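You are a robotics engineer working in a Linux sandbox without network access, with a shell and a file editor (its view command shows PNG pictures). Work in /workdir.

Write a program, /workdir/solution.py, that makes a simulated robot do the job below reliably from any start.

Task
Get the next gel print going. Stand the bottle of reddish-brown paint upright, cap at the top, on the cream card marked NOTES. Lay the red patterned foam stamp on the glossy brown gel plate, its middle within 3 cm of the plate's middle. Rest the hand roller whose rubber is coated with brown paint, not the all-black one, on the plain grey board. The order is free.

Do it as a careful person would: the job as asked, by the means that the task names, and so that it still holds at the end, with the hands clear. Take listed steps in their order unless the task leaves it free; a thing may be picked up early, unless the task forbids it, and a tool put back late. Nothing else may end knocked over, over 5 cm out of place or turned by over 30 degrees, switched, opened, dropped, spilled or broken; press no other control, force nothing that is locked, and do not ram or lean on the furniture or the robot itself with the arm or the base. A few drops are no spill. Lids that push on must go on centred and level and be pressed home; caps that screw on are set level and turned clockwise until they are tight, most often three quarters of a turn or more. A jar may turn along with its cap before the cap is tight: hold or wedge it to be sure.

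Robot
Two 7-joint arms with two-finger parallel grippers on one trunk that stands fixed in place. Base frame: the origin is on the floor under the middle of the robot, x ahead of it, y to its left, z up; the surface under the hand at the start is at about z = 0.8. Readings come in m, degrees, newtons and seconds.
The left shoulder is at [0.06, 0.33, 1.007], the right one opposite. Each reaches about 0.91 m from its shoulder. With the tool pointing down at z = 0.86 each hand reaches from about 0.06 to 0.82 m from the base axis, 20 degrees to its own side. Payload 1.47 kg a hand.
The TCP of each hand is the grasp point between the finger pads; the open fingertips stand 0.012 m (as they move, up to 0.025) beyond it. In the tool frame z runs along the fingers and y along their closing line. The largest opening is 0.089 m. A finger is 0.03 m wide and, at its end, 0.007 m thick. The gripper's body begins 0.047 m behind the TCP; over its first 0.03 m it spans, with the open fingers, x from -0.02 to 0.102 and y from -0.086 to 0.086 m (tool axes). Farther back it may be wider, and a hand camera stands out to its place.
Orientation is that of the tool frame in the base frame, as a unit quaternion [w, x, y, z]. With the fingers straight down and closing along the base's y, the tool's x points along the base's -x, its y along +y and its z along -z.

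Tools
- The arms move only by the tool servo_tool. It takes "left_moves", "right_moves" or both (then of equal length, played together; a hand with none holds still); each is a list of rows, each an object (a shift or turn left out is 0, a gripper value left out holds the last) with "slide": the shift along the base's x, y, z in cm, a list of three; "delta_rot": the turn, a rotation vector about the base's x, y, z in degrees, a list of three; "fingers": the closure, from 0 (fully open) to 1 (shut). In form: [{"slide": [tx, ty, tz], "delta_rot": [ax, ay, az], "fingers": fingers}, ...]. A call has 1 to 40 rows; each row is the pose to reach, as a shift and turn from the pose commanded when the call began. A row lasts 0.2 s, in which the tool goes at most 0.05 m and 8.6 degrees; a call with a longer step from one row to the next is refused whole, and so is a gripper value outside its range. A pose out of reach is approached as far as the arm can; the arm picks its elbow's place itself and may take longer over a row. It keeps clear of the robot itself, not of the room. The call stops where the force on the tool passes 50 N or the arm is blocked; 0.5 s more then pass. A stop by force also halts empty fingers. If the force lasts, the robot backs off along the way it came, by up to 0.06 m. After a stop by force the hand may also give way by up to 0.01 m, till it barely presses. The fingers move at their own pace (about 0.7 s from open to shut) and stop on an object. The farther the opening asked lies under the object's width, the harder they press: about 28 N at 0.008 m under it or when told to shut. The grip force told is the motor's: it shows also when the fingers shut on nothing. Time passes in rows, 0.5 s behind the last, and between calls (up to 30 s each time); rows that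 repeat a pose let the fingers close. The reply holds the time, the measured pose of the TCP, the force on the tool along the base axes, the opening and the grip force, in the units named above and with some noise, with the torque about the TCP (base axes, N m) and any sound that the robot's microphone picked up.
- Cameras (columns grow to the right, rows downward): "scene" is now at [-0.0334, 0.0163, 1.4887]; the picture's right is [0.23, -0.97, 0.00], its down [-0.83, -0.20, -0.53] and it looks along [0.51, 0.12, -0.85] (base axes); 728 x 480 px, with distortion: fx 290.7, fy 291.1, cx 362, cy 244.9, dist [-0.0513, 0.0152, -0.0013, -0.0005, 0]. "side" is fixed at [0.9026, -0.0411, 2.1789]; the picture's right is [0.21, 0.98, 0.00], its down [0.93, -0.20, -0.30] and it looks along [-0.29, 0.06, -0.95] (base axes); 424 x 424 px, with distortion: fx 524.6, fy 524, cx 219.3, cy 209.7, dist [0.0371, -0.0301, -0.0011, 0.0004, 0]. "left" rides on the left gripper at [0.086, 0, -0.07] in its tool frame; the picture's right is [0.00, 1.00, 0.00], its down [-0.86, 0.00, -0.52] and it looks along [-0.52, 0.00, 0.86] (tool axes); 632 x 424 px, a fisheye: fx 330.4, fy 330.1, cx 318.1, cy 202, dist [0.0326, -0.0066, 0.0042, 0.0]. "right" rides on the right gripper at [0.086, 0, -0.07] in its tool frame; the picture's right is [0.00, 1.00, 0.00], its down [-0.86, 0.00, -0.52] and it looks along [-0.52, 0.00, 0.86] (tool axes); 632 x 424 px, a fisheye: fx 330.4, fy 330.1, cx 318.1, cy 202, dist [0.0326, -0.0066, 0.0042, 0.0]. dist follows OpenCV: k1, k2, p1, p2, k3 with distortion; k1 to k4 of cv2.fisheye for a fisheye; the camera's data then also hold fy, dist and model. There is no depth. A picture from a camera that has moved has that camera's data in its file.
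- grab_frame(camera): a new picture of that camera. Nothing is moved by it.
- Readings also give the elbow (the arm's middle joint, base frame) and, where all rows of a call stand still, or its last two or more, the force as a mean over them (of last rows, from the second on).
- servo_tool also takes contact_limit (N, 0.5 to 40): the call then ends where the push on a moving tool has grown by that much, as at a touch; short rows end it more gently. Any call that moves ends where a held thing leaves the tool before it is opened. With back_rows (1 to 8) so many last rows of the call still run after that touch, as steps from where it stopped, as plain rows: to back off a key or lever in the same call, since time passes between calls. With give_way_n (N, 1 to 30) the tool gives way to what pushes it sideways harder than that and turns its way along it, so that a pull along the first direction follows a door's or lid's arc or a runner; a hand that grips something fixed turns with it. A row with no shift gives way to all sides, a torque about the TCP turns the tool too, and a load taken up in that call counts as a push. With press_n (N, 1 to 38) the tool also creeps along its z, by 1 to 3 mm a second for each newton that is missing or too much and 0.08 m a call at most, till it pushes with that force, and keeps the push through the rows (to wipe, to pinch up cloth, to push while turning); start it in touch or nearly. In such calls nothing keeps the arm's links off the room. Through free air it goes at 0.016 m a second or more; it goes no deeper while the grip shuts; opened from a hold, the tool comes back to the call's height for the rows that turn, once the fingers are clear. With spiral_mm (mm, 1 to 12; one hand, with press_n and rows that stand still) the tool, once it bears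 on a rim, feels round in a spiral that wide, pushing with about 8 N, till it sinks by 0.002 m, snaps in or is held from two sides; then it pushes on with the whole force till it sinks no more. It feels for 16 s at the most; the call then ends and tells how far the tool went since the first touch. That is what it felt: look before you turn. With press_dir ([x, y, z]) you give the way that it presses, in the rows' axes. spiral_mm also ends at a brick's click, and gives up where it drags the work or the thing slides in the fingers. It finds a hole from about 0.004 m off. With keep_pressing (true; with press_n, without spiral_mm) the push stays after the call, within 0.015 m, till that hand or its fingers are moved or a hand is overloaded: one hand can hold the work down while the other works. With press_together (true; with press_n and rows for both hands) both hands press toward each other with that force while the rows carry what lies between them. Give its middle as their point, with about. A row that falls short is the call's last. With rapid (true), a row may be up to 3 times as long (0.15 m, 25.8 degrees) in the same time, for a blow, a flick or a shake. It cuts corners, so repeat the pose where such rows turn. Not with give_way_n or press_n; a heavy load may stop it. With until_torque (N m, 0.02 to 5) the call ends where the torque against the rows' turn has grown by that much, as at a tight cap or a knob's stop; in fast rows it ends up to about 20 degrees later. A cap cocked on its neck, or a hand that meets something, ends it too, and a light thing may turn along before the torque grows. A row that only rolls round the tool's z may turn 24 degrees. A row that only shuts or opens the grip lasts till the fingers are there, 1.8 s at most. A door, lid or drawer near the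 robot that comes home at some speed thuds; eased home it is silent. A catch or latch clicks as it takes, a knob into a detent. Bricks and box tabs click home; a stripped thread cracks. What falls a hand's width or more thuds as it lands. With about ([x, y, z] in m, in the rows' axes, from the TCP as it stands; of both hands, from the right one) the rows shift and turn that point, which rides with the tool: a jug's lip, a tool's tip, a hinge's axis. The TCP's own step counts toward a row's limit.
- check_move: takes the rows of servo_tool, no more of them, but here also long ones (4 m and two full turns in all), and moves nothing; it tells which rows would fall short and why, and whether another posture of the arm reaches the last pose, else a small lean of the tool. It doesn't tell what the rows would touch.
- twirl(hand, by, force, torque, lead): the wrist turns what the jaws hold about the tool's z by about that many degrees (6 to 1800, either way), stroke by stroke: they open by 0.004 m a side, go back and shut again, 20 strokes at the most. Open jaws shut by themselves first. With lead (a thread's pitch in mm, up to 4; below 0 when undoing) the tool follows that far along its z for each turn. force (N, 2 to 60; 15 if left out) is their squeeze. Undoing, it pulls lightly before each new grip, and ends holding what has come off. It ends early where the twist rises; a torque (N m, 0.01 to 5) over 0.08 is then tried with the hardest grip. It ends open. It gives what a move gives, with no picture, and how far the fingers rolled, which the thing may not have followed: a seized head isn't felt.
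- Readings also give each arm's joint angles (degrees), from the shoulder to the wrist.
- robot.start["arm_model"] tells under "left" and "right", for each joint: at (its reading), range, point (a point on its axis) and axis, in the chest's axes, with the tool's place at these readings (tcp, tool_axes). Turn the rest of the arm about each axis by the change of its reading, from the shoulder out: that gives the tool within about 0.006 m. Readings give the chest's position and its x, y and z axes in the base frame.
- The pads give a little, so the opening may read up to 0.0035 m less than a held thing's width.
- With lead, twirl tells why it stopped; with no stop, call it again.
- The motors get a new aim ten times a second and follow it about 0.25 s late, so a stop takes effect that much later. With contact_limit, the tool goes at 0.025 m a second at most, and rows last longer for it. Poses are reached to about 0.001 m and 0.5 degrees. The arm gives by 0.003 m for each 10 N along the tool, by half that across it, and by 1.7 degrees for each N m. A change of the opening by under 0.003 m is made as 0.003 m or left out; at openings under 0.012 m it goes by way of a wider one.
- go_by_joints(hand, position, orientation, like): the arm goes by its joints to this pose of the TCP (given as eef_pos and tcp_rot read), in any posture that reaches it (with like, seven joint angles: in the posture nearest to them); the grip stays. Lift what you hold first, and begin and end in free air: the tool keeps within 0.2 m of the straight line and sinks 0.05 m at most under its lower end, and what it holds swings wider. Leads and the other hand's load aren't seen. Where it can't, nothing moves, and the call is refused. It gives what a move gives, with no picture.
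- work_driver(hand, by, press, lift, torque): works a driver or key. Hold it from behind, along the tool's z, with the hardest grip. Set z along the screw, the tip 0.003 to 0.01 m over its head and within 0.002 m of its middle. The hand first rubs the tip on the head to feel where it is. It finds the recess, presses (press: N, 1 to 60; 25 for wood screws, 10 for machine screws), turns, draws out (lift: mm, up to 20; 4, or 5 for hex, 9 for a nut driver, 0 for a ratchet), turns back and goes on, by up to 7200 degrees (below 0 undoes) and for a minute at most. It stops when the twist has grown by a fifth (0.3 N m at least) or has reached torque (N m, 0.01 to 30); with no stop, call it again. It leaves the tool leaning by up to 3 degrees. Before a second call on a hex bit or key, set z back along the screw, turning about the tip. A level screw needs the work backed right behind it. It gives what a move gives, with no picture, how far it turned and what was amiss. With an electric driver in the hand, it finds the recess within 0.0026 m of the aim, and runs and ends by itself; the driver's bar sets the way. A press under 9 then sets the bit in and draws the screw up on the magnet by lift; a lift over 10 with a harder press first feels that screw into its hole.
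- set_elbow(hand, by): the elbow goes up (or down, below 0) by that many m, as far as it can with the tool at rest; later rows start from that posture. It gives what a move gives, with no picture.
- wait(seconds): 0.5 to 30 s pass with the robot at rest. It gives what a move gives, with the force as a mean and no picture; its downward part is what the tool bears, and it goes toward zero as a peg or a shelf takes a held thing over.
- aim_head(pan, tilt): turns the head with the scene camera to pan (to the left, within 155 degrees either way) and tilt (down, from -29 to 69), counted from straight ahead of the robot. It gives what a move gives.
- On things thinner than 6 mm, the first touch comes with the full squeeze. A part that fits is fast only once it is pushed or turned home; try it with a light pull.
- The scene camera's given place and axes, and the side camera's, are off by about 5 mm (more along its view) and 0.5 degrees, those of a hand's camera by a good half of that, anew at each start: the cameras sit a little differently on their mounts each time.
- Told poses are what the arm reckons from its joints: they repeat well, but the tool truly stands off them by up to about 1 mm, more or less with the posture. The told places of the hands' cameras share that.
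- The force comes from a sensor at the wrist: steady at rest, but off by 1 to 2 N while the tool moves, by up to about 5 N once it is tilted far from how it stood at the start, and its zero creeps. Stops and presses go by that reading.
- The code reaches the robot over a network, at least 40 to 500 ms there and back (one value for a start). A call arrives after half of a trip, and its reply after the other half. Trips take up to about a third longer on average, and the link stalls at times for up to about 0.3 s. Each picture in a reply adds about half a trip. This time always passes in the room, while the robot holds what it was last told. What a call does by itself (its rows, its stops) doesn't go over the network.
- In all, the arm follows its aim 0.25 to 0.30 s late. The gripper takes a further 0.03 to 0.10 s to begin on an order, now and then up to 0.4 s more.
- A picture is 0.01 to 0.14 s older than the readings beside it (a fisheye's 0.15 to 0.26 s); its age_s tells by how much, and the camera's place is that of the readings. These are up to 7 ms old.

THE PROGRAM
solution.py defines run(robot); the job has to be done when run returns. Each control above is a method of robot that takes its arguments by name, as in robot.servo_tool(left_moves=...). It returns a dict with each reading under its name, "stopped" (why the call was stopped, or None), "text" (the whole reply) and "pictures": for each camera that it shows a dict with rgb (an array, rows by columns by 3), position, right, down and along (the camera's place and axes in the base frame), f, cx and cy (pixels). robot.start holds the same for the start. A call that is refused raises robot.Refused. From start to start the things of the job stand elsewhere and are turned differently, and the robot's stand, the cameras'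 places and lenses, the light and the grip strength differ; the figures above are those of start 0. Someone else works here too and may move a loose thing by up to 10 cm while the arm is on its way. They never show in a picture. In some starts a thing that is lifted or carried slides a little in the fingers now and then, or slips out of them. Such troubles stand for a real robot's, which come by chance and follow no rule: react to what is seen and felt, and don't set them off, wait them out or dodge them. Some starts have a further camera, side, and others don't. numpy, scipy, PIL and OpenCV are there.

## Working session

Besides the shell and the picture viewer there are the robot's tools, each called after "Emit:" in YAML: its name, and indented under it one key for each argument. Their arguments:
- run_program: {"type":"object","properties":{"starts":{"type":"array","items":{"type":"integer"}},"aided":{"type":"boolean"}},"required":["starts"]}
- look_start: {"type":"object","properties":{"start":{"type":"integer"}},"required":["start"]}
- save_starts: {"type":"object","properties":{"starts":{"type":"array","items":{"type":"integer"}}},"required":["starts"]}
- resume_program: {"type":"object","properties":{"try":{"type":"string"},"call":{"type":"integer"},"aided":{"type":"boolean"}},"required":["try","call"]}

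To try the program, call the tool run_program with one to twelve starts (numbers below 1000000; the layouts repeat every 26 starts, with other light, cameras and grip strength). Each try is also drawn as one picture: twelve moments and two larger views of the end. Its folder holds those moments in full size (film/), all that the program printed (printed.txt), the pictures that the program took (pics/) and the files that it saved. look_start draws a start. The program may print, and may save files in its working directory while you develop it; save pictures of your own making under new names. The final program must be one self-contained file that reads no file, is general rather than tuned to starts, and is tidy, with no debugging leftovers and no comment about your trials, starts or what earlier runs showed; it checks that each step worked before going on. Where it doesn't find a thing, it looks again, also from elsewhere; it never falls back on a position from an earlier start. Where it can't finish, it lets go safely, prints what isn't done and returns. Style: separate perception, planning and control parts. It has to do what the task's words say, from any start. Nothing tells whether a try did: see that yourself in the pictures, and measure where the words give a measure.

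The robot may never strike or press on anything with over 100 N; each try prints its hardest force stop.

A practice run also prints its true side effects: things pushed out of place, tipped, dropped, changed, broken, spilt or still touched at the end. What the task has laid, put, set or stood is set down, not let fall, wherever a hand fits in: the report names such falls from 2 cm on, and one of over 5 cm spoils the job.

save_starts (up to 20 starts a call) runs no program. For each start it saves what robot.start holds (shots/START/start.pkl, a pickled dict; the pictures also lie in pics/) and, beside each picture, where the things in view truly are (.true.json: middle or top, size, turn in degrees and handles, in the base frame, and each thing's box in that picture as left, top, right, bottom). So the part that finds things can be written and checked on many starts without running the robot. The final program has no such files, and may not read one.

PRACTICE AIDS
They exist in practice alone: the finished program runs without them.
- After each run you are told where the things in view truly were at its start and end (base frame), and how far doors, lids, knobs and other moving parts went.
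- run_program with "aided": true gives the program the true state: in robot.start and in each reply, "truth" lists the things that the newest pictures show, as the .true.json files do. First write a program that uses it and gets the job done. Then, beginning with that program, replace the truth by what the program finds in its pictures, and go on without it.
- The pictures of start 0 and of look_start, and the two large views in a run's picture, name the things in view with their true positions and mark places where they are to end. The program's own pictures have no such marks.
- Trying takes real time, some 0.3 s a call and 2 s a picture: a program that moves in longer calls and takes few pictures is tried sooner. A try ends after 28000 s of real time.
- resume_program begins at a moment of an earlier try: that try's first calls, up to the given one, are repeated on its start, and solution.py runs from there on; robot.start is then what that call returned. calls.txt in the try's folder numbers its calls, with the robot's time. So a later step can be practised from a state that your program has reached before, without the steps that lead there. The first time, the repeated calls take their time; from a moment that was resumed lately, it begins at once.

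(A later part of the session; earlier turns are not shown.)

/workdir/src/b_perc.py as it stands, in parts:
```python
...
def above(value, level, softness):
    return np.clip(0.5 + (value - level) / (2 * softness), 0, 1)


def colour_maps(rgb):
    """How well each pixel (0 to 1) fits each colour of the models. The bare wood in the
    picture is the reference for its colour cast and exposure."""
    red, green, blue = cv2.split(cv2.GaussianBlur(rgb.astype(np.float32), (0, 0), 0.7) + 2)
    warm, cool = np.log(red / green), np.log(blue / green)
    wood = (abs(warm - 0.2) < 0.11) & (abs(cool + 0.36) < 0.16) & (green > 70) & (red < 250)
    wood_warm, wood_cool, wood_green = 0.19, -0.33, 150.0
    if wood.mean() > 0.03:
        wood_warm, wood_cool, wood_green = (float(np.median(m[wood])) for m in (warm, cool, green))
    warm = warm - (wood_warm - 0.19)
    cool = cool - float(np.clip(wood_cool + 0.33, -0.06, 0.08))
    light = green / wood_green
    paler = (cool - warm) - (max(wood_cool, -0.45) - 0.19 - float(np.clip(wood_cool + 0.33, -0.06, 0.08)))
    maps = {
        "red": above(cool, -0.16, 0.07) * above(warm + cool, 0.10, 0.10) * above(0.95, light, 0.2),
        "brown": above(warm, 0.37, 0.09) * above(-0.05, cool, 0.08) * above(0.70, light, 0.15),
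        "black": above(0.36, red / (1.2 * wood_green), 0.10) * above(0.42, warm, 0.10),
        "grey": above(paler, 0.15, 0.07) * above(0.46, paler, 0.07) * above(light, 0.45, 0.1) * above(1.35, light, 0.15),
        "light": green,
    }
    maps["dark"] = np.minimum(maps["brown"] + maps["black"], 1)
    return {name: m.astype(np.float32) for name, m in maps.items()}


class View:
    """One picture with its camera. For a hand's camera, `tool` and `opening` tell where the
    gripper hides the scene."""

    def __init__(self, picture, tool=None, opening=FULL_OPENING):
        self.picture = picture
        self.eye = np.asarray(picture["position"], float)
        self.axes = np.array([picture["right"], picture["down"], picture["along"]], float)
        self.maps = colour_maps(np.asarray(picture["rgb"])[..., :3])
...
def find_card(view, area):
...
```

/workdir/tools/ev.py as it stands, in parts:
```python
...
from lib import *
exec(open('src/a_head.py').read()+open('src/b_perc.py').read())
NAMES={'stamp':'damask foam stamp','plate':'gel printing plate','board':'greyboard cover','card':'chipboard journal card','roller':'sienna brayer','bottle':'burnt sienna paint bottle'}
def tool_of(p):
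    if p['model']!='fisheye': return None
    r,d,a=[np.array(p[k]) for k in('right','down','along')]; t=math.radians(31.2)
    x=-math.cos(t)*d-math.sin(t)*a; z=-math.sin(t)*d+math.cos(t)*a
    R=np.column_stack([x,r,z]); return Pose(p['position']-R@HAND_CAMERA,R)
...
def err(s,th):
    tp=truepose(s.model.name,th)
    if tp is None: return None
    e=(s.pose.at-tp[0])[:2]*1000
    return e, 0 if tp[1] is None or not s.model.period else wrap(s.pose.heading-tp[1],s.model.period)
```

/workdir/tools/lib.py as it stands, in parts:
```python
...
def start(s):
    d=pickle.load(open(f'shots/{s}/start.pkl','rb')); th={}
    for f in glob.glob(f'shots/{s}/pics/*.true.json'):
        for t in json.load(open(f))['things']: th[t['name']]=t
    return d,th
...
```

View /workdir/view/t.png

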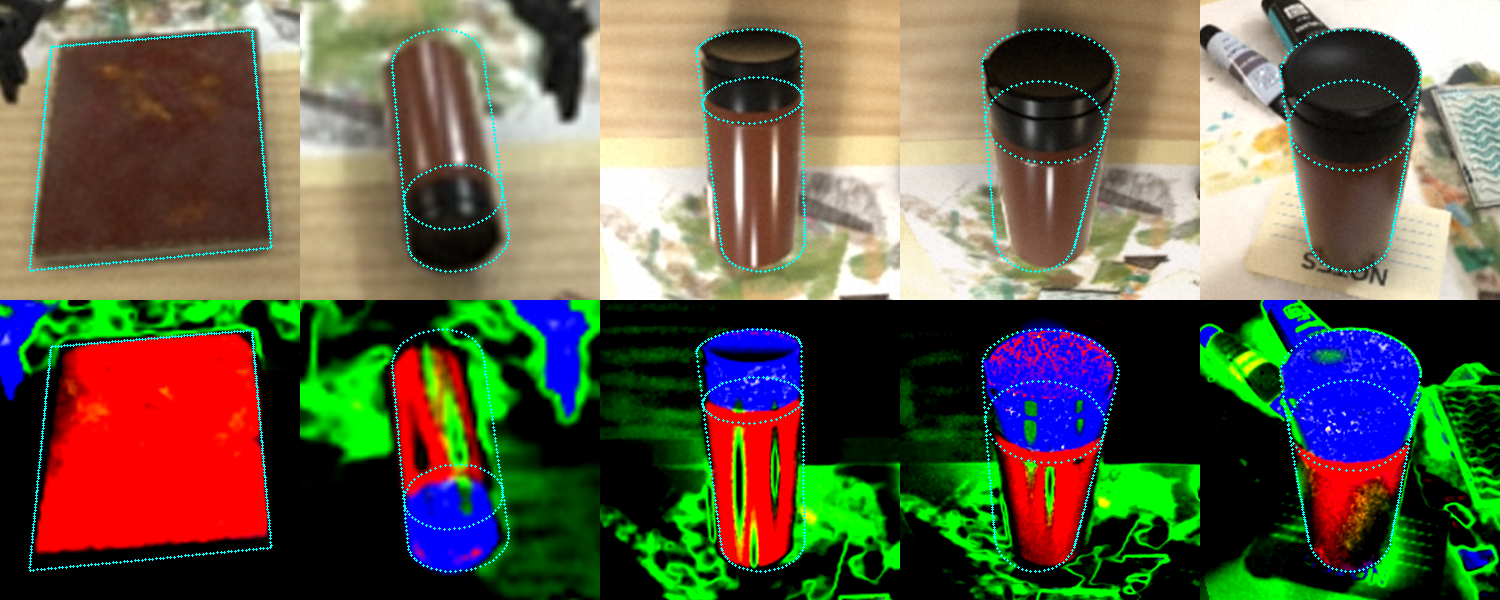

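```bash
cd /workdir; python3 - <<'E'
s=open('src/b_perc.py').read()
a=s.index('def colour_maps'); b=s.index('class View')
s=s[:a]+'''def colour_maps(rgb):
    """How well each pixel (0 to 1) fits each colour of the models. The bare wood in the
    picture is the reference for its colour cast and exposure."""
    red, green, blue = cv2.split(cv2.GaussianBlur(rgb.astype(np.float32), (0, 0), 0.7) + 2)
    warm, cool = np.log(red / green), np.log(blue / green)
    wood = (abs(warm - 0.2) < 0.11) & (abs(cool + 0.36) < 0.16) & (green > 70) & (red < 250)
    wood_warm, wood_cool, wood_green = 0.19, -0.33, 150.0
    if wood.mean() > 0.03:
        wood_warm, wood_cool, wood_green = (float(np.median(m[wood])) for m in (warm, cool, green))
    light = green / wood_green
    paler = (cool - warm) - (wood_cool - wood_warm)
    # Zero for wood and for white alike, so that a sheen on a glossy thing changes it little.
    ruddy = warm + 0.55 * cool - float(np.clip(wood_warm + 0.55 * wood_cool, -0.04, 0.05))
    bluish = cool - float(np.clip(wood_cool + 0.33, -0.06, 0.08))
    maps = {
        "red": above(bluish, -0.16, 0.07) * above(ruddy, 0.14, 0.07) * above(1.1, light, 0.2),
        "brown": above(ruddy, 0.12, 0.06) * above(-0.15 * ruddy + 0.05, bluish, 0.05) * above(1.0, light, 0.2),
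        "black": above(0.36, red / (1.2 * wood_green), 0.10) * above(0.27, ruddy, 0.08),
        "grey": above(paler, 0.15, 0.07) * above(0.46, paler, 0.07) * above(light, 0.45, 0.1) * above(1.35, light, 0.15),
        "light": green,
    }
    maps["dark"] = np.minimum(maps["brown"] + maps["black"], 1)
    return {name: m.astype(np.float32) for name, m in maps.items()}


'''+s[b:]
open('src/b_perc.py','w').write(s)
E
python3 tools/vis.py 2/scene:PLATE 2/scene:BOTTLE runs/006_start2/snap_22_left.pkl:BOTTLE runs/006_start2/snap_24_left.pkl:BOTTLE runs/006_start2/snap_33_left.pkl:UPRIGHT_BOTTLE
```

```text
2/scene:PLATE 0.59 [0.5167 0.1051 0.809 ] 0.5 (array([-13.27423521,   5.14230068]), 0.5078388864093455)
2/scene:BOTTLE 0.45 [ 0.5845 -0.1067  0.829 ] 175.8 (array([-13.00732559,   3.28195272]), -4.193710381760724)
runs/006_start2/snap_22_left.pkl:BOTTLE 0.72 [ 0.5969 -0.108   0.829 ] -177.9 (array([-0.57088969,  1.99569752]), 2.0815297149845264)
runs/006_start2/snap_24_left.pkl:BOTTLE 0.62 [ 0.5964 -0.1069  0.829 ] -177.4 (array([-1.14670388,  3.09934194]), 2.605938209383794)
runs/006_start2/snap_33_left.pkl:UPRIGHT_BOTTLE 0.61 [0.8655 0.0625 0.872 ] -13.3 (array([ 4.46884034, -2.61017804]), 0)
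```

View /workdir/view/t.png

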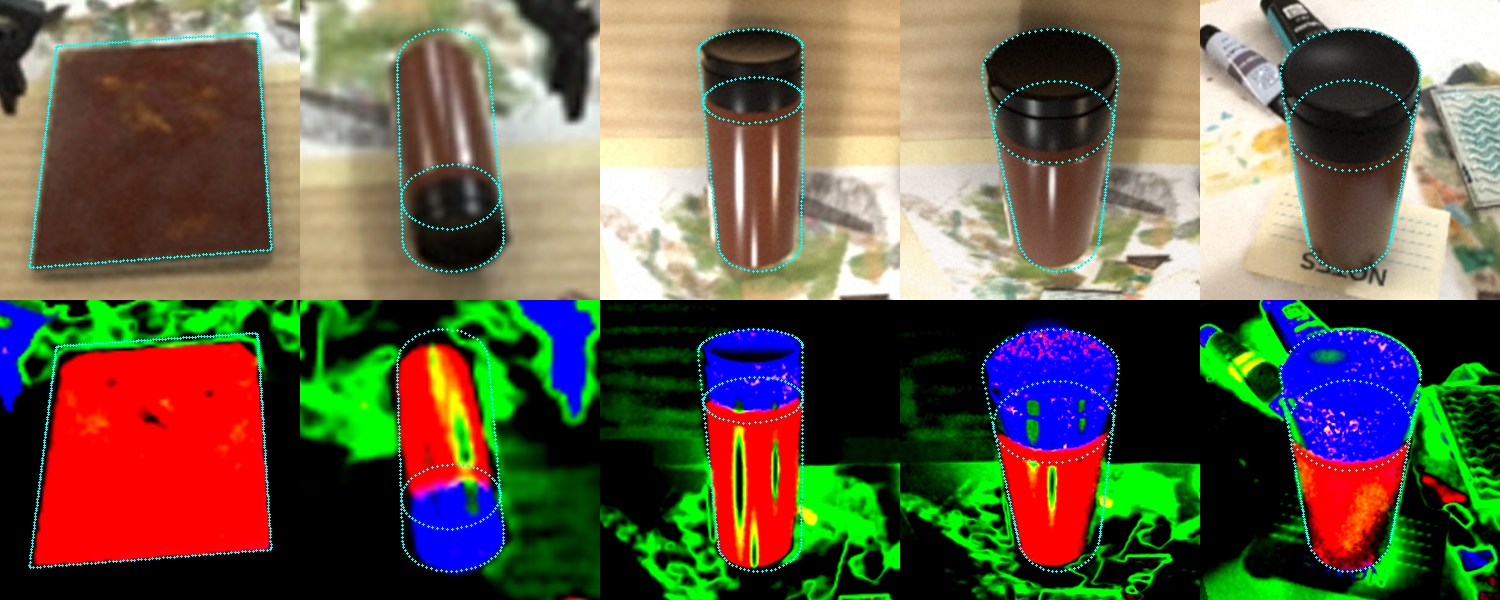

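```bash
cd /workdir; cat > tools/ev2.py <<'E'
exec(open('tools/ev.py').read())
for s in range(26):
    d,th=start(s); out=f'{s:2d}'
    for cam in('scene','left','right','side'):
        p=d['pictures'][cam]; v=View(p,tool_of(p))
        t=time.time(); r=find_card(v,(0.5,1.05,-0.25,0.45))
        if r is None: out+=f' | none'; continue
        e,a=err(r,th); out+=f' | {cam[:2]} q{r.quality:.2f} {e[0]:4.0f} {e[1]:4.0f} {a:6.1f}'
    print(out, f'{time.time()-t:.1f}s')
E
python3 tools/ev2.py;  python3 tools/vis.py runs/006_start2/snap_{20_left,29_right,32_right,33_left,01_scene}.pkl:CARD
```

```text
 0 | sc q0.97    8   11    0.5 | le q0.83   -0   -0    1.5 | ri q0.69  -15  275 -119.4 | si q0.98    4   -4    0.1 1.6s
 1 | sc q0.97    9   -4    0.7 | le q0.90   -8    2    0.1 | ri q0.74   15  232   56.6 | si q0.98    2    0    0.2 1.8s
 2 | sc q0.94  -22    6    0.4 | le q0.85   -1   -2   -0.5 | ri q0.74  -51  263  -29.2 | si q0.98   -3   -4    0.7 1.8s
 3 | sc q0.97   -5   -8   -0.1 | le q0.93    1   -6   -1.3 | ri q0.71   11  239  136.9 | si q0.98   -2   -7   -0.6 1.9s
 4 | sc q0.94   12    3    0.1 | le q0.87  -16    1    1.0 | ri q0.80  170 -324   73.0 | si q0.98   -3   -4    0.7 1.8s
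 5 | sc q0.97   -0   -2    0.4 | le q0.73   96  252 -102.1 | ri q0.73   -4  197   47.7 | si q0.98   -3   -6    0.2 1.7s
 6 | sc q0.94    6    2   -0.8 | le q0.65 -111  -68 -120.3 | ri q0.85   -7   -3    0.7 | si q0.98   -6   -7    0.6 1.7s
 7 | sc q0.85  294 -317   -2.9 | le q0.94    4   -2   -0.5 | ri q0.75  146  251   29.1 | si q0.96   -7   -6    0.8 1.7s
 8 | sc q0.96   24    6    0.0 | le q0.87   -1    0    0.5 | ri q0.72  -14  238   33.5 | si q0.95    7    0   -0.2 1.6s
 9 | sc q0.94   17  -11   -0.7 | le q0.65 -103 -161   85.3 | ri q0.77  166  407  149.0 | si q0.98   -2   -2   -0.3 1.6s
10 | sc q0.95   10   -4   -0.8 | le q0.92  -17    1   -0.3 | ri q0.70  -57  253   17.2 | si q0.98    1   -5    0.3 1.6s
11 | sc q0.95    1   -3    1.0 | le q0.74  169  358  163.0 | ri q0.78  213 -295  176.2 | si q0.98   -2    0   -0.1 1.7s
12 | sc q0.97  -11    1    0.5 | le q0.93    2    0    0.4 | ri q0.71  145  -81  157.5 | si q0.98    3    7   -0.1 1.7s
13 | sc q0.87  149  311  151.3 | le q0.92   -6   -1   -0.8 | ri q0.72   50  161 -151.5 | si q0.97    4    2    0.1 1.7s
14 | sc q0.97   -3  -10   -0.8 | le q0.91   -3   -0    0.1 | ri q0.71  151 -117  -72.3 | si q0.98    2    2   -0.6 1.7s
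15 | sc q0.92   13   -7   -1.6 | le q0.77  168  450  -41.1 | ri q0.90   -3   -4   -0.4 | si q0.97   -2    1   -0.1 1.5s
16 | sc q0.95   -2    9    0.8 | le q0.92   -4    1    0.6 | ri q0.70  -24  262   52.7 | si q0.97   -3    2    0.2 1.4s
17 | sc q0.97    5   -0   -0.8 | le q0.95   -3    0    0.4 | ri q0.96   -5   -6    0.0 | si q0.98   -3   -4   -0.1 1.7s
18 | sc q0.98   -4  -13   -0.8 | le q0.70  196  287 -113.5 | ri q0.70   54  261 -145.1 | si q0.96  -10   -3    0.2 1.7s
19 | sc q0.94  -10   17    1.1 | le q0.91   -0   -2   -0.3 | ri q0.72   39  231 -162.1 | si q0.97    6    1    0.4 1.7s
20 | sc q0.97   -9   -4    0.4 | le q0.90   -4   -1    0.2 | ri q0.82  173 -398 -105.3 | si q0.98   -1   -3   -0.6 1.7s
21 | sc q0.96    1   -2   -1.3 | le q0.86    6   -5   -0.3 | ri q0.71   51 -251  -18.4 | si q0.97   -5   -3   -0.2 1.7s
22 | sc q0.98   -0    6   -0.2 | le q0.90   -4    2    0.4 | ri q0.79  155 -365 -176.0 | si q0.98    4   -2    0.5 1.5s
23 | sc q0.85  197 -289   99.2 | le q0.91   -1   -1   -0.5 | ri q0.72   25  207  109.7 | si q0.96    1   -8    0.2 1.7s
24 | sc q0.94    6    5    0.0 | le q0.93   -4   -3    0.0 | ri q0.75   10  190   50.6 | si q0.97  -15    0    0.3 1.5s
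25 | sc q0.96   -5   -4    0.2 | le q0.93   -1    1    0.2 | ri q0.73   57  199 -170.9 | si q0.98   -1    1    0.1 1.6s
runs/006_start2/snap_20_left.pkl:CARD 0.96 [0.8547 0.067  0.802 ] 58.3 (array([-2.2897254 ,  1.04014607]), 0.25142456171823824)
runs/006_start2/snap_29_right.pkl:CARD 0.93 [0.8525 0.0595 0.802 ] 58.3 (array([-4.5429725 , -6.49301093]), 0.26082985730039354)
runs/006_start2/snap_32_right.pkl:CARD 0.65 [ 0.9279 -0.0169  0.802 ] 168.7 (array([ 70.93806998, -82.88645032]), 110.71539441503228)
runs/006_start2/snap_33_left.pkl:CARD 0.57 [ 0.7513 -0.2075  0.802 ] 24.2 (array([-105.72591999, -273.46355482]), -33.846974292652135)
runs/006_start2/snap_01_scene.pkl:CARD 0.97 [0.8354 0.0717 0.802 ] 58.4 (array([-21.59326181,   5.72124784]), 0.4109771346745106)
```

```bash
cd /workdir && cat src/a_head.py
```

```text
"""Set up a gel print: foam stamp onto the gel plate, brown roller onto the grey board,
paint bottle upright onto the NOTES card.

Parts: geometry and models, perception, planning, control, and the job that joins them.
Lengths are in metres, angles in degrees, and places in the robot's base frame.
"""
import itertools
import math
from dataclasses import dataclass, replace

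import cv2
import numpy as np
from scipy.optimize import minimize
from scipy.spatial.transform import Rotation

# ======================================================================================
# Geometry and models
# ======================================================================================

X, Y, Z = np.eye(3)
TABLE_Z = 0.8
WORK_AREA = (0.15, 1.05, -0.80, 0.85)   # x from, x to, y from, y to


def unit(v):
    return v / (np.linalg.norm(v, axis=-1, keepdims=True) + 1e-12)


def turn(axis, degrees):
    return Rotation.from_rotvec(np.asarray(axis, float) * math.radians(degrees)).as_matrix()


def bearing(v):
    return math.degrees(math.atan2(v[1], v[0]))


def heading_vector(degrees):
    return turn(Z, degrees) @ X


def wrap(degrees, period=360.0):
    return (degrees + period / 2) % period - period / 2


def flat_distance(a, b):
    return math.hypot(a[0] - b[0], a[1] - b[1])


@dataclass(frozen=True, eq=False)
class Pose:
    """A place and three axes (the columns of `axes`)."""
    at: np.ndarray
    axes: np.ndarray

    def __matmul__(self, other):
        return Pose(self.apply(other.at), self.axes @ other.axes)

    def apply(self, points):
        return np.asarray(points, float) @ self.axes.T + self.at

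    def inverse(self):
        return Pose(-self.axes.T @ self.at, self.axes.T)

    def shifted(self, shift):
        return Pose(self.at + shift, self.axes)

    def at_height(self, z):
        return self.shifted((z - self.at[2]) * Z)

    def angle_to(self, other):
        return math.degrees(Rotation.from_matrix(other.axes @ self.axes.T).magnitude())

    @property
    def heading(self):
        return bearing(self.axes[:, 0])


@dataclass(frozen=True)
class Sheet:
    """The top face of a flat thing, long along x."""
    colour: str
    length: float
    width: float

    def corners(self):
        return np.array([[1, 1, 0], [-1, 1, 0], [-1, -1, 0], [1, -1, 0]]) * [self.length / 2, self.width / 2, 0]

    def skin(self, eye):
        steps = np.linspace(-0.42, 0.42, 9)
        return np.array([[a * self.length, b * self.width, 0] for a in steps for b in steps])


@dataclass(frozen=True)
class Rod:
    """A round part that lies along x, or along y at x = `across_at`."""
    colour: str
    start: float
    end: float
    start_radius: float
    end_radius: float
    across_at: float = None

    def frame(self):
        return Pose(np.zeros(3), np.eye(3)) if self.across_at is None else Pose(self.across_at * X, turn(Z, 90))

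    def _points(self, shares, angles):
        share, angle = (grid.ravel() for grid in np.meshgrid(shares, angles))
        radius = self.start_radius + share * (self.end_radius - self.start_radius)
        along = self.start + share * (self.end - self.start)
        return self.frame().apply(np.stack([along, radius * np.cos(angle), radius * np.sin(angle)], -1))

    def corners(self):
        return self._points([0, 1], np.radians(np.arange(0, 360, 10)))

    def skin(self, eye):
        """Points on the side that faces the eye."""
        _, y, z = self.frame().inverse().apply(eye)
        return self._points(np.linspace(0.1, 0.9, 9), math.atan2(z, y) + np.radians([-45, -25, 0, 25, 45]))


@dataclass(frozen=True)
class Model:
    """What a thing looks like, and how it rests on the table."""
    name: str
    parts: tuple
    rest_height: float      # of its origin over the table
    period: float           # the least turn about the vertical after which it looks the same
    outline: tuple = ()     # the parts whose outline is fitted, where these are not `parts`
    pitch: float = 0.0      # of its x over the level


BOTTLE_RADIUS, BOTTLE_LENGTH = 0.029, 0.144
STAMP = Model("stamp", (Sheet("red", 0.117, 0.088),), 0.008, 180)
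PLATE = Model("plate", (Sheet("brown", 0.253, 0.202),), 0.009, 180)
BOARD = Model("board", (Sheet("grey", 0.210, 0.148),), 0.002, 180)
CARD = Model("card", (Sheet("cream", 0.127, 0.076),), 0.002, 360)
ROLLER = Model("roller", (Rod("black", -0.087, 0.016, 0.0105, 0.008),
                          Rod("brown", -0.052, 0.052, 0.016, 0.016, across_at=0.073)), 0.014, 360, pitch=2.0)
BOTTLE = Model("bottle", (Rod("brown", -0.072, 0.040, BOTTLE_RADIUS, BOTTLE_RADIUS),
                          Rod("black", 0.040, 0.072, BOTTLE_RADIUS, BOTTLE_RADIUS)), BOTTLE_RADIUS, 360,
               outline=(Rod("dark", -0.072, 0.072, BOTTLE_RADIUS, BOTTLE_RADIUS),))
UPRIGHT_BOTTLE = replace(BOTTLE, rest_height=BOTTLE_LENGTH / 2, period=0, pitch=90.0)


def resting(model, x, y, heading):
    return Pose(np.array([x, y, TABLE_Z + model.rest_height]), turn(Z, heading) @ turn(Y, -model.pitch))


# The gripper, in the tool frame.
FULL_OPENING = 0.089
HAND_CAMERA = np.array([0.086, 0.0, -0.07])
HAND_CAMERA_TILT = 31.2


def fingertip_reach(opening):
    """How far the fingertips stand beyond the TCP; their linkage pushes them out as they close."""
    link, spread = 0.055, 0.0355
    return 0.012 + math.sqrt(link ** 2 - (spread - (FULL_OPENING - opening) / 2) ** 2) - math.sqrt(link ** 2 - spread ** 2)
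```

```bash
cd /workdir && cat src/b_perc.py
```

```text
# ======================================================================================
# Perception
# ======================================================================================

def above(value, level, softness):
    return np.clip(0.5 + (value - level) / (2 * softness), 0, 1)


def colour_maps(rgb):
    """How well each pixel (0 to 1) fits each colour of the models. The bare wood in the
    picture is the reference for its colour cast and exposure."""
    red, green, blue = cv2.split(cv2.GaussianBlur(rgb.astype(np.float32), (0, 0), 0.7) + 2)
    warm, cool = np.log(red / green), np.log(blue / green)
    wood = (abs(warm - 0.2) < 0.11) & (abs(cool + 0.36) < 0.16) & (green > 70) & (red < 250)
    wood_warm, wood_cool, wood_green = 0.19, -0.33, 150.0
    if wood.mean() > 0.03:
        wood_warm, wood_cool, wood_green = (float(np.median(m[wood])) for m in (warm, cool, green))
    light = green / wood_green
    paler = (cool - warm) - (wood_cool - wood_warm)
    # Zero for wood and for white alike, so that a sheen on a glossy thing changes it little.
    ruddy = warm + 0.55 * cool - float(np.clip(wood_warm + 0.55 * wood_cool, -0.04, 0.05))
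    bluish = cool - float(np.clip(wood_cool + 0.33, -0.06, 0.08))
    maps = {
        "red": above(bluish, -0.16, 0.07) * above(ruddy, 0.14, 0.07) * above(1.1, light, 0.2),
        "brown": above(ruddy, 0.12, 0.06) * above(-0.15 * ruddy + 0.05, bluish, 0.05) * above(1.0, light, 0.2),
        "black": above(0.36, red / (1.2 * wood_green), 0.10) * above(0.27, ruddy, 0.08),
        "grey": above(paler, 0.15, 0.07) * above(0.46, paler, 0.07) * above(light, 0.45, 0.1) * above(1.35, light, 0.15),
        "light": green,
    }
    maps["dark"] = np.minimum(maps["brown"] + maps["black"], 1)
    return {name: m.astype(np.float32) for name, m in maps.items()}


class View:
    """One picture with its camera. For a hand's camera, `tool` and `opening` tell where the
    gripper hides the scene."""

    def __init__(self, picture, tool=None, opening=FULL_OPENING):
        self.picture = picture
        self.eye = np.asarray(picture["position"], float)
        self.axes = np.array([picture["right"], picture["down"], picture["along"]], float)
        self.maps = colour_maps(np.asarray(picture["rgb"])[..., :3])
        self.maps["open"] = self._open_pixels(tool, opening)

    def project(self, points):
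        x, y, z = np.moveaxis((np.asarray(points, float) - self.eye) @ self.axes.T, -1, 0)
        k = list(self.picture.get("dist", [])) + [0.0] * 5
        if self.picture.get("model") == "fisheye":
            radius = np.hypot(x, y) + 1e-12
            angle = np.arctan2(radius, z)
            scale = angle * np.polyval([k[3], k[2], k[1], k[0], 1], angle ** 2) / radius
            u, v, valid = x * scale, y * scale, angle < 1.5
        else:
            a, b = x / np.maximum(z, 1e-6), y / np.maximum(z, 1e-6)
            r2 = np.minimum(a * a + b * b, 4.0)
            scale = np.polyval([k[4], k[1], k[0], 1], r2)
            u = a * scale + 2 * k[2] * a * b + k[3] * (r2 + 2 * a * a)
            v = b * scale + 2 * k[3] * a * b + k[2] * (r2 + 2 * b * b)
            valid = r2 < 4.0
        pixels = np.stack([u * self.picture["f"] + self.picture["cx"],
                           v * self.picture.get("fy", self.picture["f"]) + self.picture["cy"]], -1)
        return np.where(valid[..., None], pixels, -1e3).astype(np.float32)

    def _open_pixels(self, tool, opening):
        mask = np.zeros(self.maps["light"].shape, np.float32)
        mask[2:-2, 2:-2] = 1
        if tool is not None:
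            inner, tip = opening / 2, fingertip_reach(opening)
            blocks = [[(x, side * y, z) for x in (-0.019, 0.019) for y, z in corners]
                      for side in (-1, 1)
                      for corners in ([(inner - 0.003, tip + 0.004), (inner + 0.010, tip + 0.004),
                                       (inner - 0.003, -0.03), (inner + 0.024, -0.03)],
                                      [(inner - 0.003, -0.02), (inner + 0.024, -0.02), (0.02, -0.06), (0.09, -0.06)])]
            blocks.append([(x, y, z) for x in (-0.02, 0.021) for y in (-0.06, 0, 0.06) for z in (-0.043, -0.06)])
            for block in blocks:
                cv2.fillConvexPoly(mask, cv2.convexHull(self.project(tool.apply(block)).round().astype(np.int32)), 0)
        return mask

    def sample(self, names, points):
        """The named maps at points in space (an array of rows, or of rows and columns)."""
        pixels = self.project(points)
        grid = pixels[None] if pixels.ndim == 2 else pixels
        return [cv2.remap(self.maps[name], grid, None, cv2.INTER_LINEAR).reshape(pixels.shape[:-1]) for name in names]

    def pixel_size(self, point):
        return float(np.linalg.norm(point - self.eye)) / self.picture["f"]


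@dataclass(frozen=True, eq=False)
class Sighting:
    model: Model
    pose: Pose
    quality: float


def level_grid(area, step, z):
    xs, ys = np.arange(area[0], area[1], step), np.arange(area[2], area[3], step)
    return np.stack([*np.meshgrid(xs, ys), np.full((len(ys), len(xs)), z)], -1)


def area_round(point, reach):
    return point[0] - reach, point[0] + reach, point[1] - reach, point[1] + reach


def best_peaks(scores, headings, grid, count, spacing):
    """The highest, well separated entries of a stack of score maps, as (x, y, heading)."""
    best, which = scores.max(0), scores.argmax(0)
    peaks = []
    for _ in range(count):
        index = np.unravel_index(best.argmax(), best.shape)
        if best[index] < 0.2:
            break
        peaks.append((*grid[index][:2], headings[which[index]]))
        best[np.linalg.norm(grid - grid[index], axis=-1) < spacing] = 0
    return peaks


def rough_places(view, model, area, step=0.004):
    """Slides the model's footprint over the table: its colours inside, others round it."""
    headings = np.arange(0, model.period, 6) if model.period else [0]
    scores = 0
    for part in model.parts:
        corners = resting(model, 0, 0, 0).apply(part.corners())
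        grid = level_grid(area, step, corners[:, 2].mean())
        colour, free = view.sample((part.colour, "open"), grid)
        half = int(np.linalg.norm(corners[:, :2], axis=1).max() / step) + 6
        layers = []
        for heading in headings:
            spots = (corners @ turn(Z, heading).T)[:, :2] / step + half
            inside = np.zeros((2 * half + 1,) * 2, np.uint8)
            cv2.fillConvexPoly(inside, cv2.convexHull((spots * 16).astype(np.int32)), 1, shift=4)
            ring = cv2.dilate(inside, cv2.getStructuringElement(cv2.MORPH_ELLIPSE, (9, 9))) - inside
            kernel = (inside / inside.sum() - 0.8 * ring / ring.sum()).astype(np.float32)
            layers.append(cv2.filter2D(colour * free, -1, kernel, borderType=cv2.BORDER_CONSTANT))
        scores = scores + np.array(layers) / len(model.parts)
    return [resting(model, *peak) for peak in best_peaks(scores, headings, grid, 3, 0.04)]


def outline_points(part, pose, eye, spacing=0.003):
    """Points on a part's outline as the eye sees it (in the thing's frame), and the outward
    directions there (in the base frame)."""
    corners = part.corners()
    rays = pose.apply(corners) - eye
    sight = unit(rays.mean(0))
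    side = unit(np.cross(sight, X if abs(sight[0]) < 0.8 else Y))
    flat = rays @ np.array([side, np.cross(sight, side)]).T / np.maximum(rays @ sight, 1e-3)[:, None]
    ring = corners[cv2.convexHull(flat.astype(np.float32), returnPoints=False).ravel()]
    edges = np.roll(ring, -1, 0) - ring
    lengths = np.linalg.norm(edges, axis=1)
    marks = np.arange(spacing / 2, lengths.sum(), spacing)
    edge = np.searchsorted(np.cumsum(lengths), marks)
    points = ring[edge] + unit(edges[edge]) * (marks - (np.cumsum(lengths) - lengths)[edge])[:, None]
    placed = pose.apply(points)
    normals = unit(np.cross(edges[edge] @ pose.axes.T, placed - eye))
    outward = np.sign(np.sum(normals * (placed - eye - rays.mean(0)), axis=1))
    return points, normals * outward[:, None]


def edge_offsets(view, model, pose, reach):
    """Looks outward from the model's outline, up to `reach`, for where its colour ends. Gives
    the points in view, their directions, the distances to that edge and the edge's contrast."""
    found = []
    reach = max(reach, 3 * view.pixel_size(pose.at))
    steps = np.linspace(-1.5 * reach, 1.5 * reach, 37)
    for part in model.outline or model.parts:
        points, normals = outline_points(part, pose, view.eye)
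        lines = pose.apply(points)[:, None] + steps[None, :, None] * normals[:, None]
        colour, free = view.sample((part.colour, "open"), lines)
        taps = np.array([[1, 1, 1, 1, 1, 1, 0, -1, -1, -1, -1, -1, -1]], np.float32) / 6
        drop = cv2.filter2D(colour, -1, taps)[:, 6:-6]
        places = steps[6:-6]
        peak = (drop * (1 - 0.3 * (places / reach) ** 2)).argmax(1)
        contrast = drop[np.arange(len(peak)), peak]
        near = np.maximum(drop - 0.6 * contrast[:, None], 0) * (abs(np.arange(len(places)) - peak[:, None]) <= 4)
        offsets = near @ places / (near.sum(1) + 1e-9)
        seen = free[:, 12:-12].min(1) > 0.99
        found.append((points[seen], normals[seen], offsets[seen], contrast[seen]))
    return [np.concatenate(column) for column in zip(*found)]


def slide_on_table(pose, change):
    return Pose(pose.at + [change[0], change[1], 0], turn(Z, math.degrees(change[2] / 0.05)) @ pose.axes)


def fit_outline(views, model, pose, moved=slide_on_table, reaches=(0.018, 0.012, 0.008, 0.005, 0.003, 0.002)):
    """Brings the model's outline onto the edges in the views. `moved(pose, change)` spans the
    three ways in which the thing is free to move, each scaled like a length."""
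    for reach in reaches:
        slopes, offsets, weights = [], [], []
        for view in views:
            points, normals, found, contrast = edge_offsets(view, model, pose, reach)
            slopes.append(np.stack([np.sum((moved(pose, 1e-4 * way).apply(points) - pose.apply(points)) * normals, 1)
                                    for way in np.eye(3)], 1) / 1e-4)
            offsets.append(found)
            weights.append(np.clip(contrast - 0.2, 0, 0.5))
        slopes, offsets, weights = map(np.concatenate, (slopes, offsets, weights))
        change = np.zeros(3)
        for scale in (reach, reach / 2, reach / 3):
            weighted = slopes.T * weights / (1 + ((offsets - slopes @ change) / scale) ** 2)
            change = np.linalg.solve(weighted @ slopes + 0.05 * np.eye(3), weighted @ offsets)
        pose = moved(pose, change)
    return pose


def match_quality(view, model, pose):
    """0 to 1: how well the picture bears out both the outline and every part's colour."""
    points, _, offsets, contrast = edge_offsets(view, model, pose, 0.005)
    whole = sum(len(outline_points(part, pose, view.eye)[0]) for part in model.outline or model.parts)
    tolerance = 0.002 + view.pixel_size(pose.at)
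    edges = np.sum((abs(offsets) < tolerance) & (contrast > 0.3)) / max(len(points), 0.7 * whole)
    fills = []
    for part in model.parts:
        colour, free = view.sample((part.colour, "open"), pose.apply(part.skin(pose.inverse().apply(view.eye))))
        fills.append(float(colour @ free) / max(float(free.sum()), 0.4 * len(free)))
    return float(edges * min(1.0, min(fills) / 0.6))


def find_shape(view, model, area, guess=None):
    starts = rough_places(view, model, area) + ([guess] if guess else [])
    poses = [fit_outline([view], model, start) for start in starts]
    sightings = [Sighting(model, pose, match_quality(view, model, pose)) for pose in poses]
    return max(sightings, key=lambda s: s.quality, default=None)


# The card is as pale as the mat under it, so it is found by its word. The strokes are in
# millimetres from the word's middle.
WORD_ON_CARD = np.array([0.0, 0.0209, 0.0])
WORD_STROKES = (
    [(-26.7, -5), (-26.7, 5), (-18.6, -5), (-18.6, 5)],
    [(-10.2 + 4.5 * math.cos(a), 4.9 * math.sin(a)) for a in np.radians(np.arange(0, 361, 30))],
    [(-3.0, 4.8), (5.4, 4.8)], [(1.2, 4.8), (1.2, -5)],
    [(16.0, 4.8), (8.7, 4.8), (8.7, -4.8), (16.2, -4.8)], [(8.7, 0.1), (15.5, 0.1)],
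    [(26.4, 3.2), (25.2, 4.6), (23.0, 5.0), (20.8, 4.5), (19.8, 2.8), (20.6, 1.1), (25.8, -0.8),
     (26.8, -2.6), (25.7, -4.4), (23.2, -5.0), (20.6, -4.5), (19.4, -3.0)],
)


def word_pattern(blur, step):
    """Points over the word and its margin (in the word's frame), and the lightness expected there."""
    fine = 0.0002
    points = level_grid((-0.036, 0.036, -0.0105, 0.0105), fine, 0.0)
    paper = np.ones(points.shape[:2], np.uint8)
    strokes = [((np.array(stroke) / 1000 - points[0, 0, :2]) / fine).round().astype(np.int32) for stroke in WORD_STROKES]
    cv2.polylines(paper, strokes, False, 0, thickness=round(0.0019 / fine))
    paper = cv2.GaussianBlur(paper.astype(np.float32), (0, 0), blur / fine)
    every = round(step / fine)
    return points[::every, ::every], paper[::every, ::every]


def rough_words(view, area, step=0.0016):
    """Correlates the word, at every turn, with a top view of the area."""
    grid = level_grid(area, step, TABLE_Z + CARD.rest_height)
    light, free = view.sample(("light", "open"), grid)
    light = cv2.GaussianBlur(light, (0, 0), 0.6) - 180
    points, paper = word_pattern(0.0014, step)
    headings, half = np.arange(0, 360, 6), int(0.038 / step)
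    scores = []
    for heading in headings:
        axes = turn(Z, heading)[:2, :2]
        placing = np.column_stack([axes, axes @ points[0, 0, :2] / step + half])
        window, pattern = (cv2.warpAffine(m, placing, (2 * half + 1,) * 2) for m in (np.ones_like(paper), paper))
        pattern = pattern - window * pattern.sum() / window.sum()
        mean, square = (cv2.filter2D(m, -1, window / window.sum()) for m in (light, light * light))
        spread = np.sqrt((np.maximum(square - mean * mean, 0) + 25) * window.sum())
        scores.append(cv2.filter2D(light, -1, pattern / np.linalg.norm(pattern)) / spread * (mean > -70) * free)
    return best_peaks(np.array(scores), headings, grid, 8, 0.02)


def find_card(view, area):
    sightings = []
    for x, y, heading in rough_words(view, area):
        start = resting(CARD, x, y, heading)
        points, paper = word_pattern(0.0003 + 0.8 * view.pixel_size(start.at), 0.0008)
        paper = unit((paper - paper.mean()).ravel())

        def mismatch(change):
            light, free = view.sample(("light", "open"), slide_on_table(start, change).apply(points))
            return -float(unit((light - light.mean()).ravel()) @ paper) * float(free.mean())

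        def refined(flip):
            first = np.array([0, 0, math.radians(flip) * 0.05])
            return minimize(mismatch, first, method="Nelder-Mead",
                            options={"initial_simplex": first + 0.0015 * np.eye(4, 3), "xatol": 1e-4, "fatol": 1e-3})

        best = min(refined(0), refined(180), key=lambda result: result.fun)
        word = slide_on_table(start, best.x)
        sightings.append(Sighting(CARD, word.shifted(-word.axes @ WORD_ON_CARD), -best.fun))
    return max(sightings, key=lambda s: s.quality, default=None)
```

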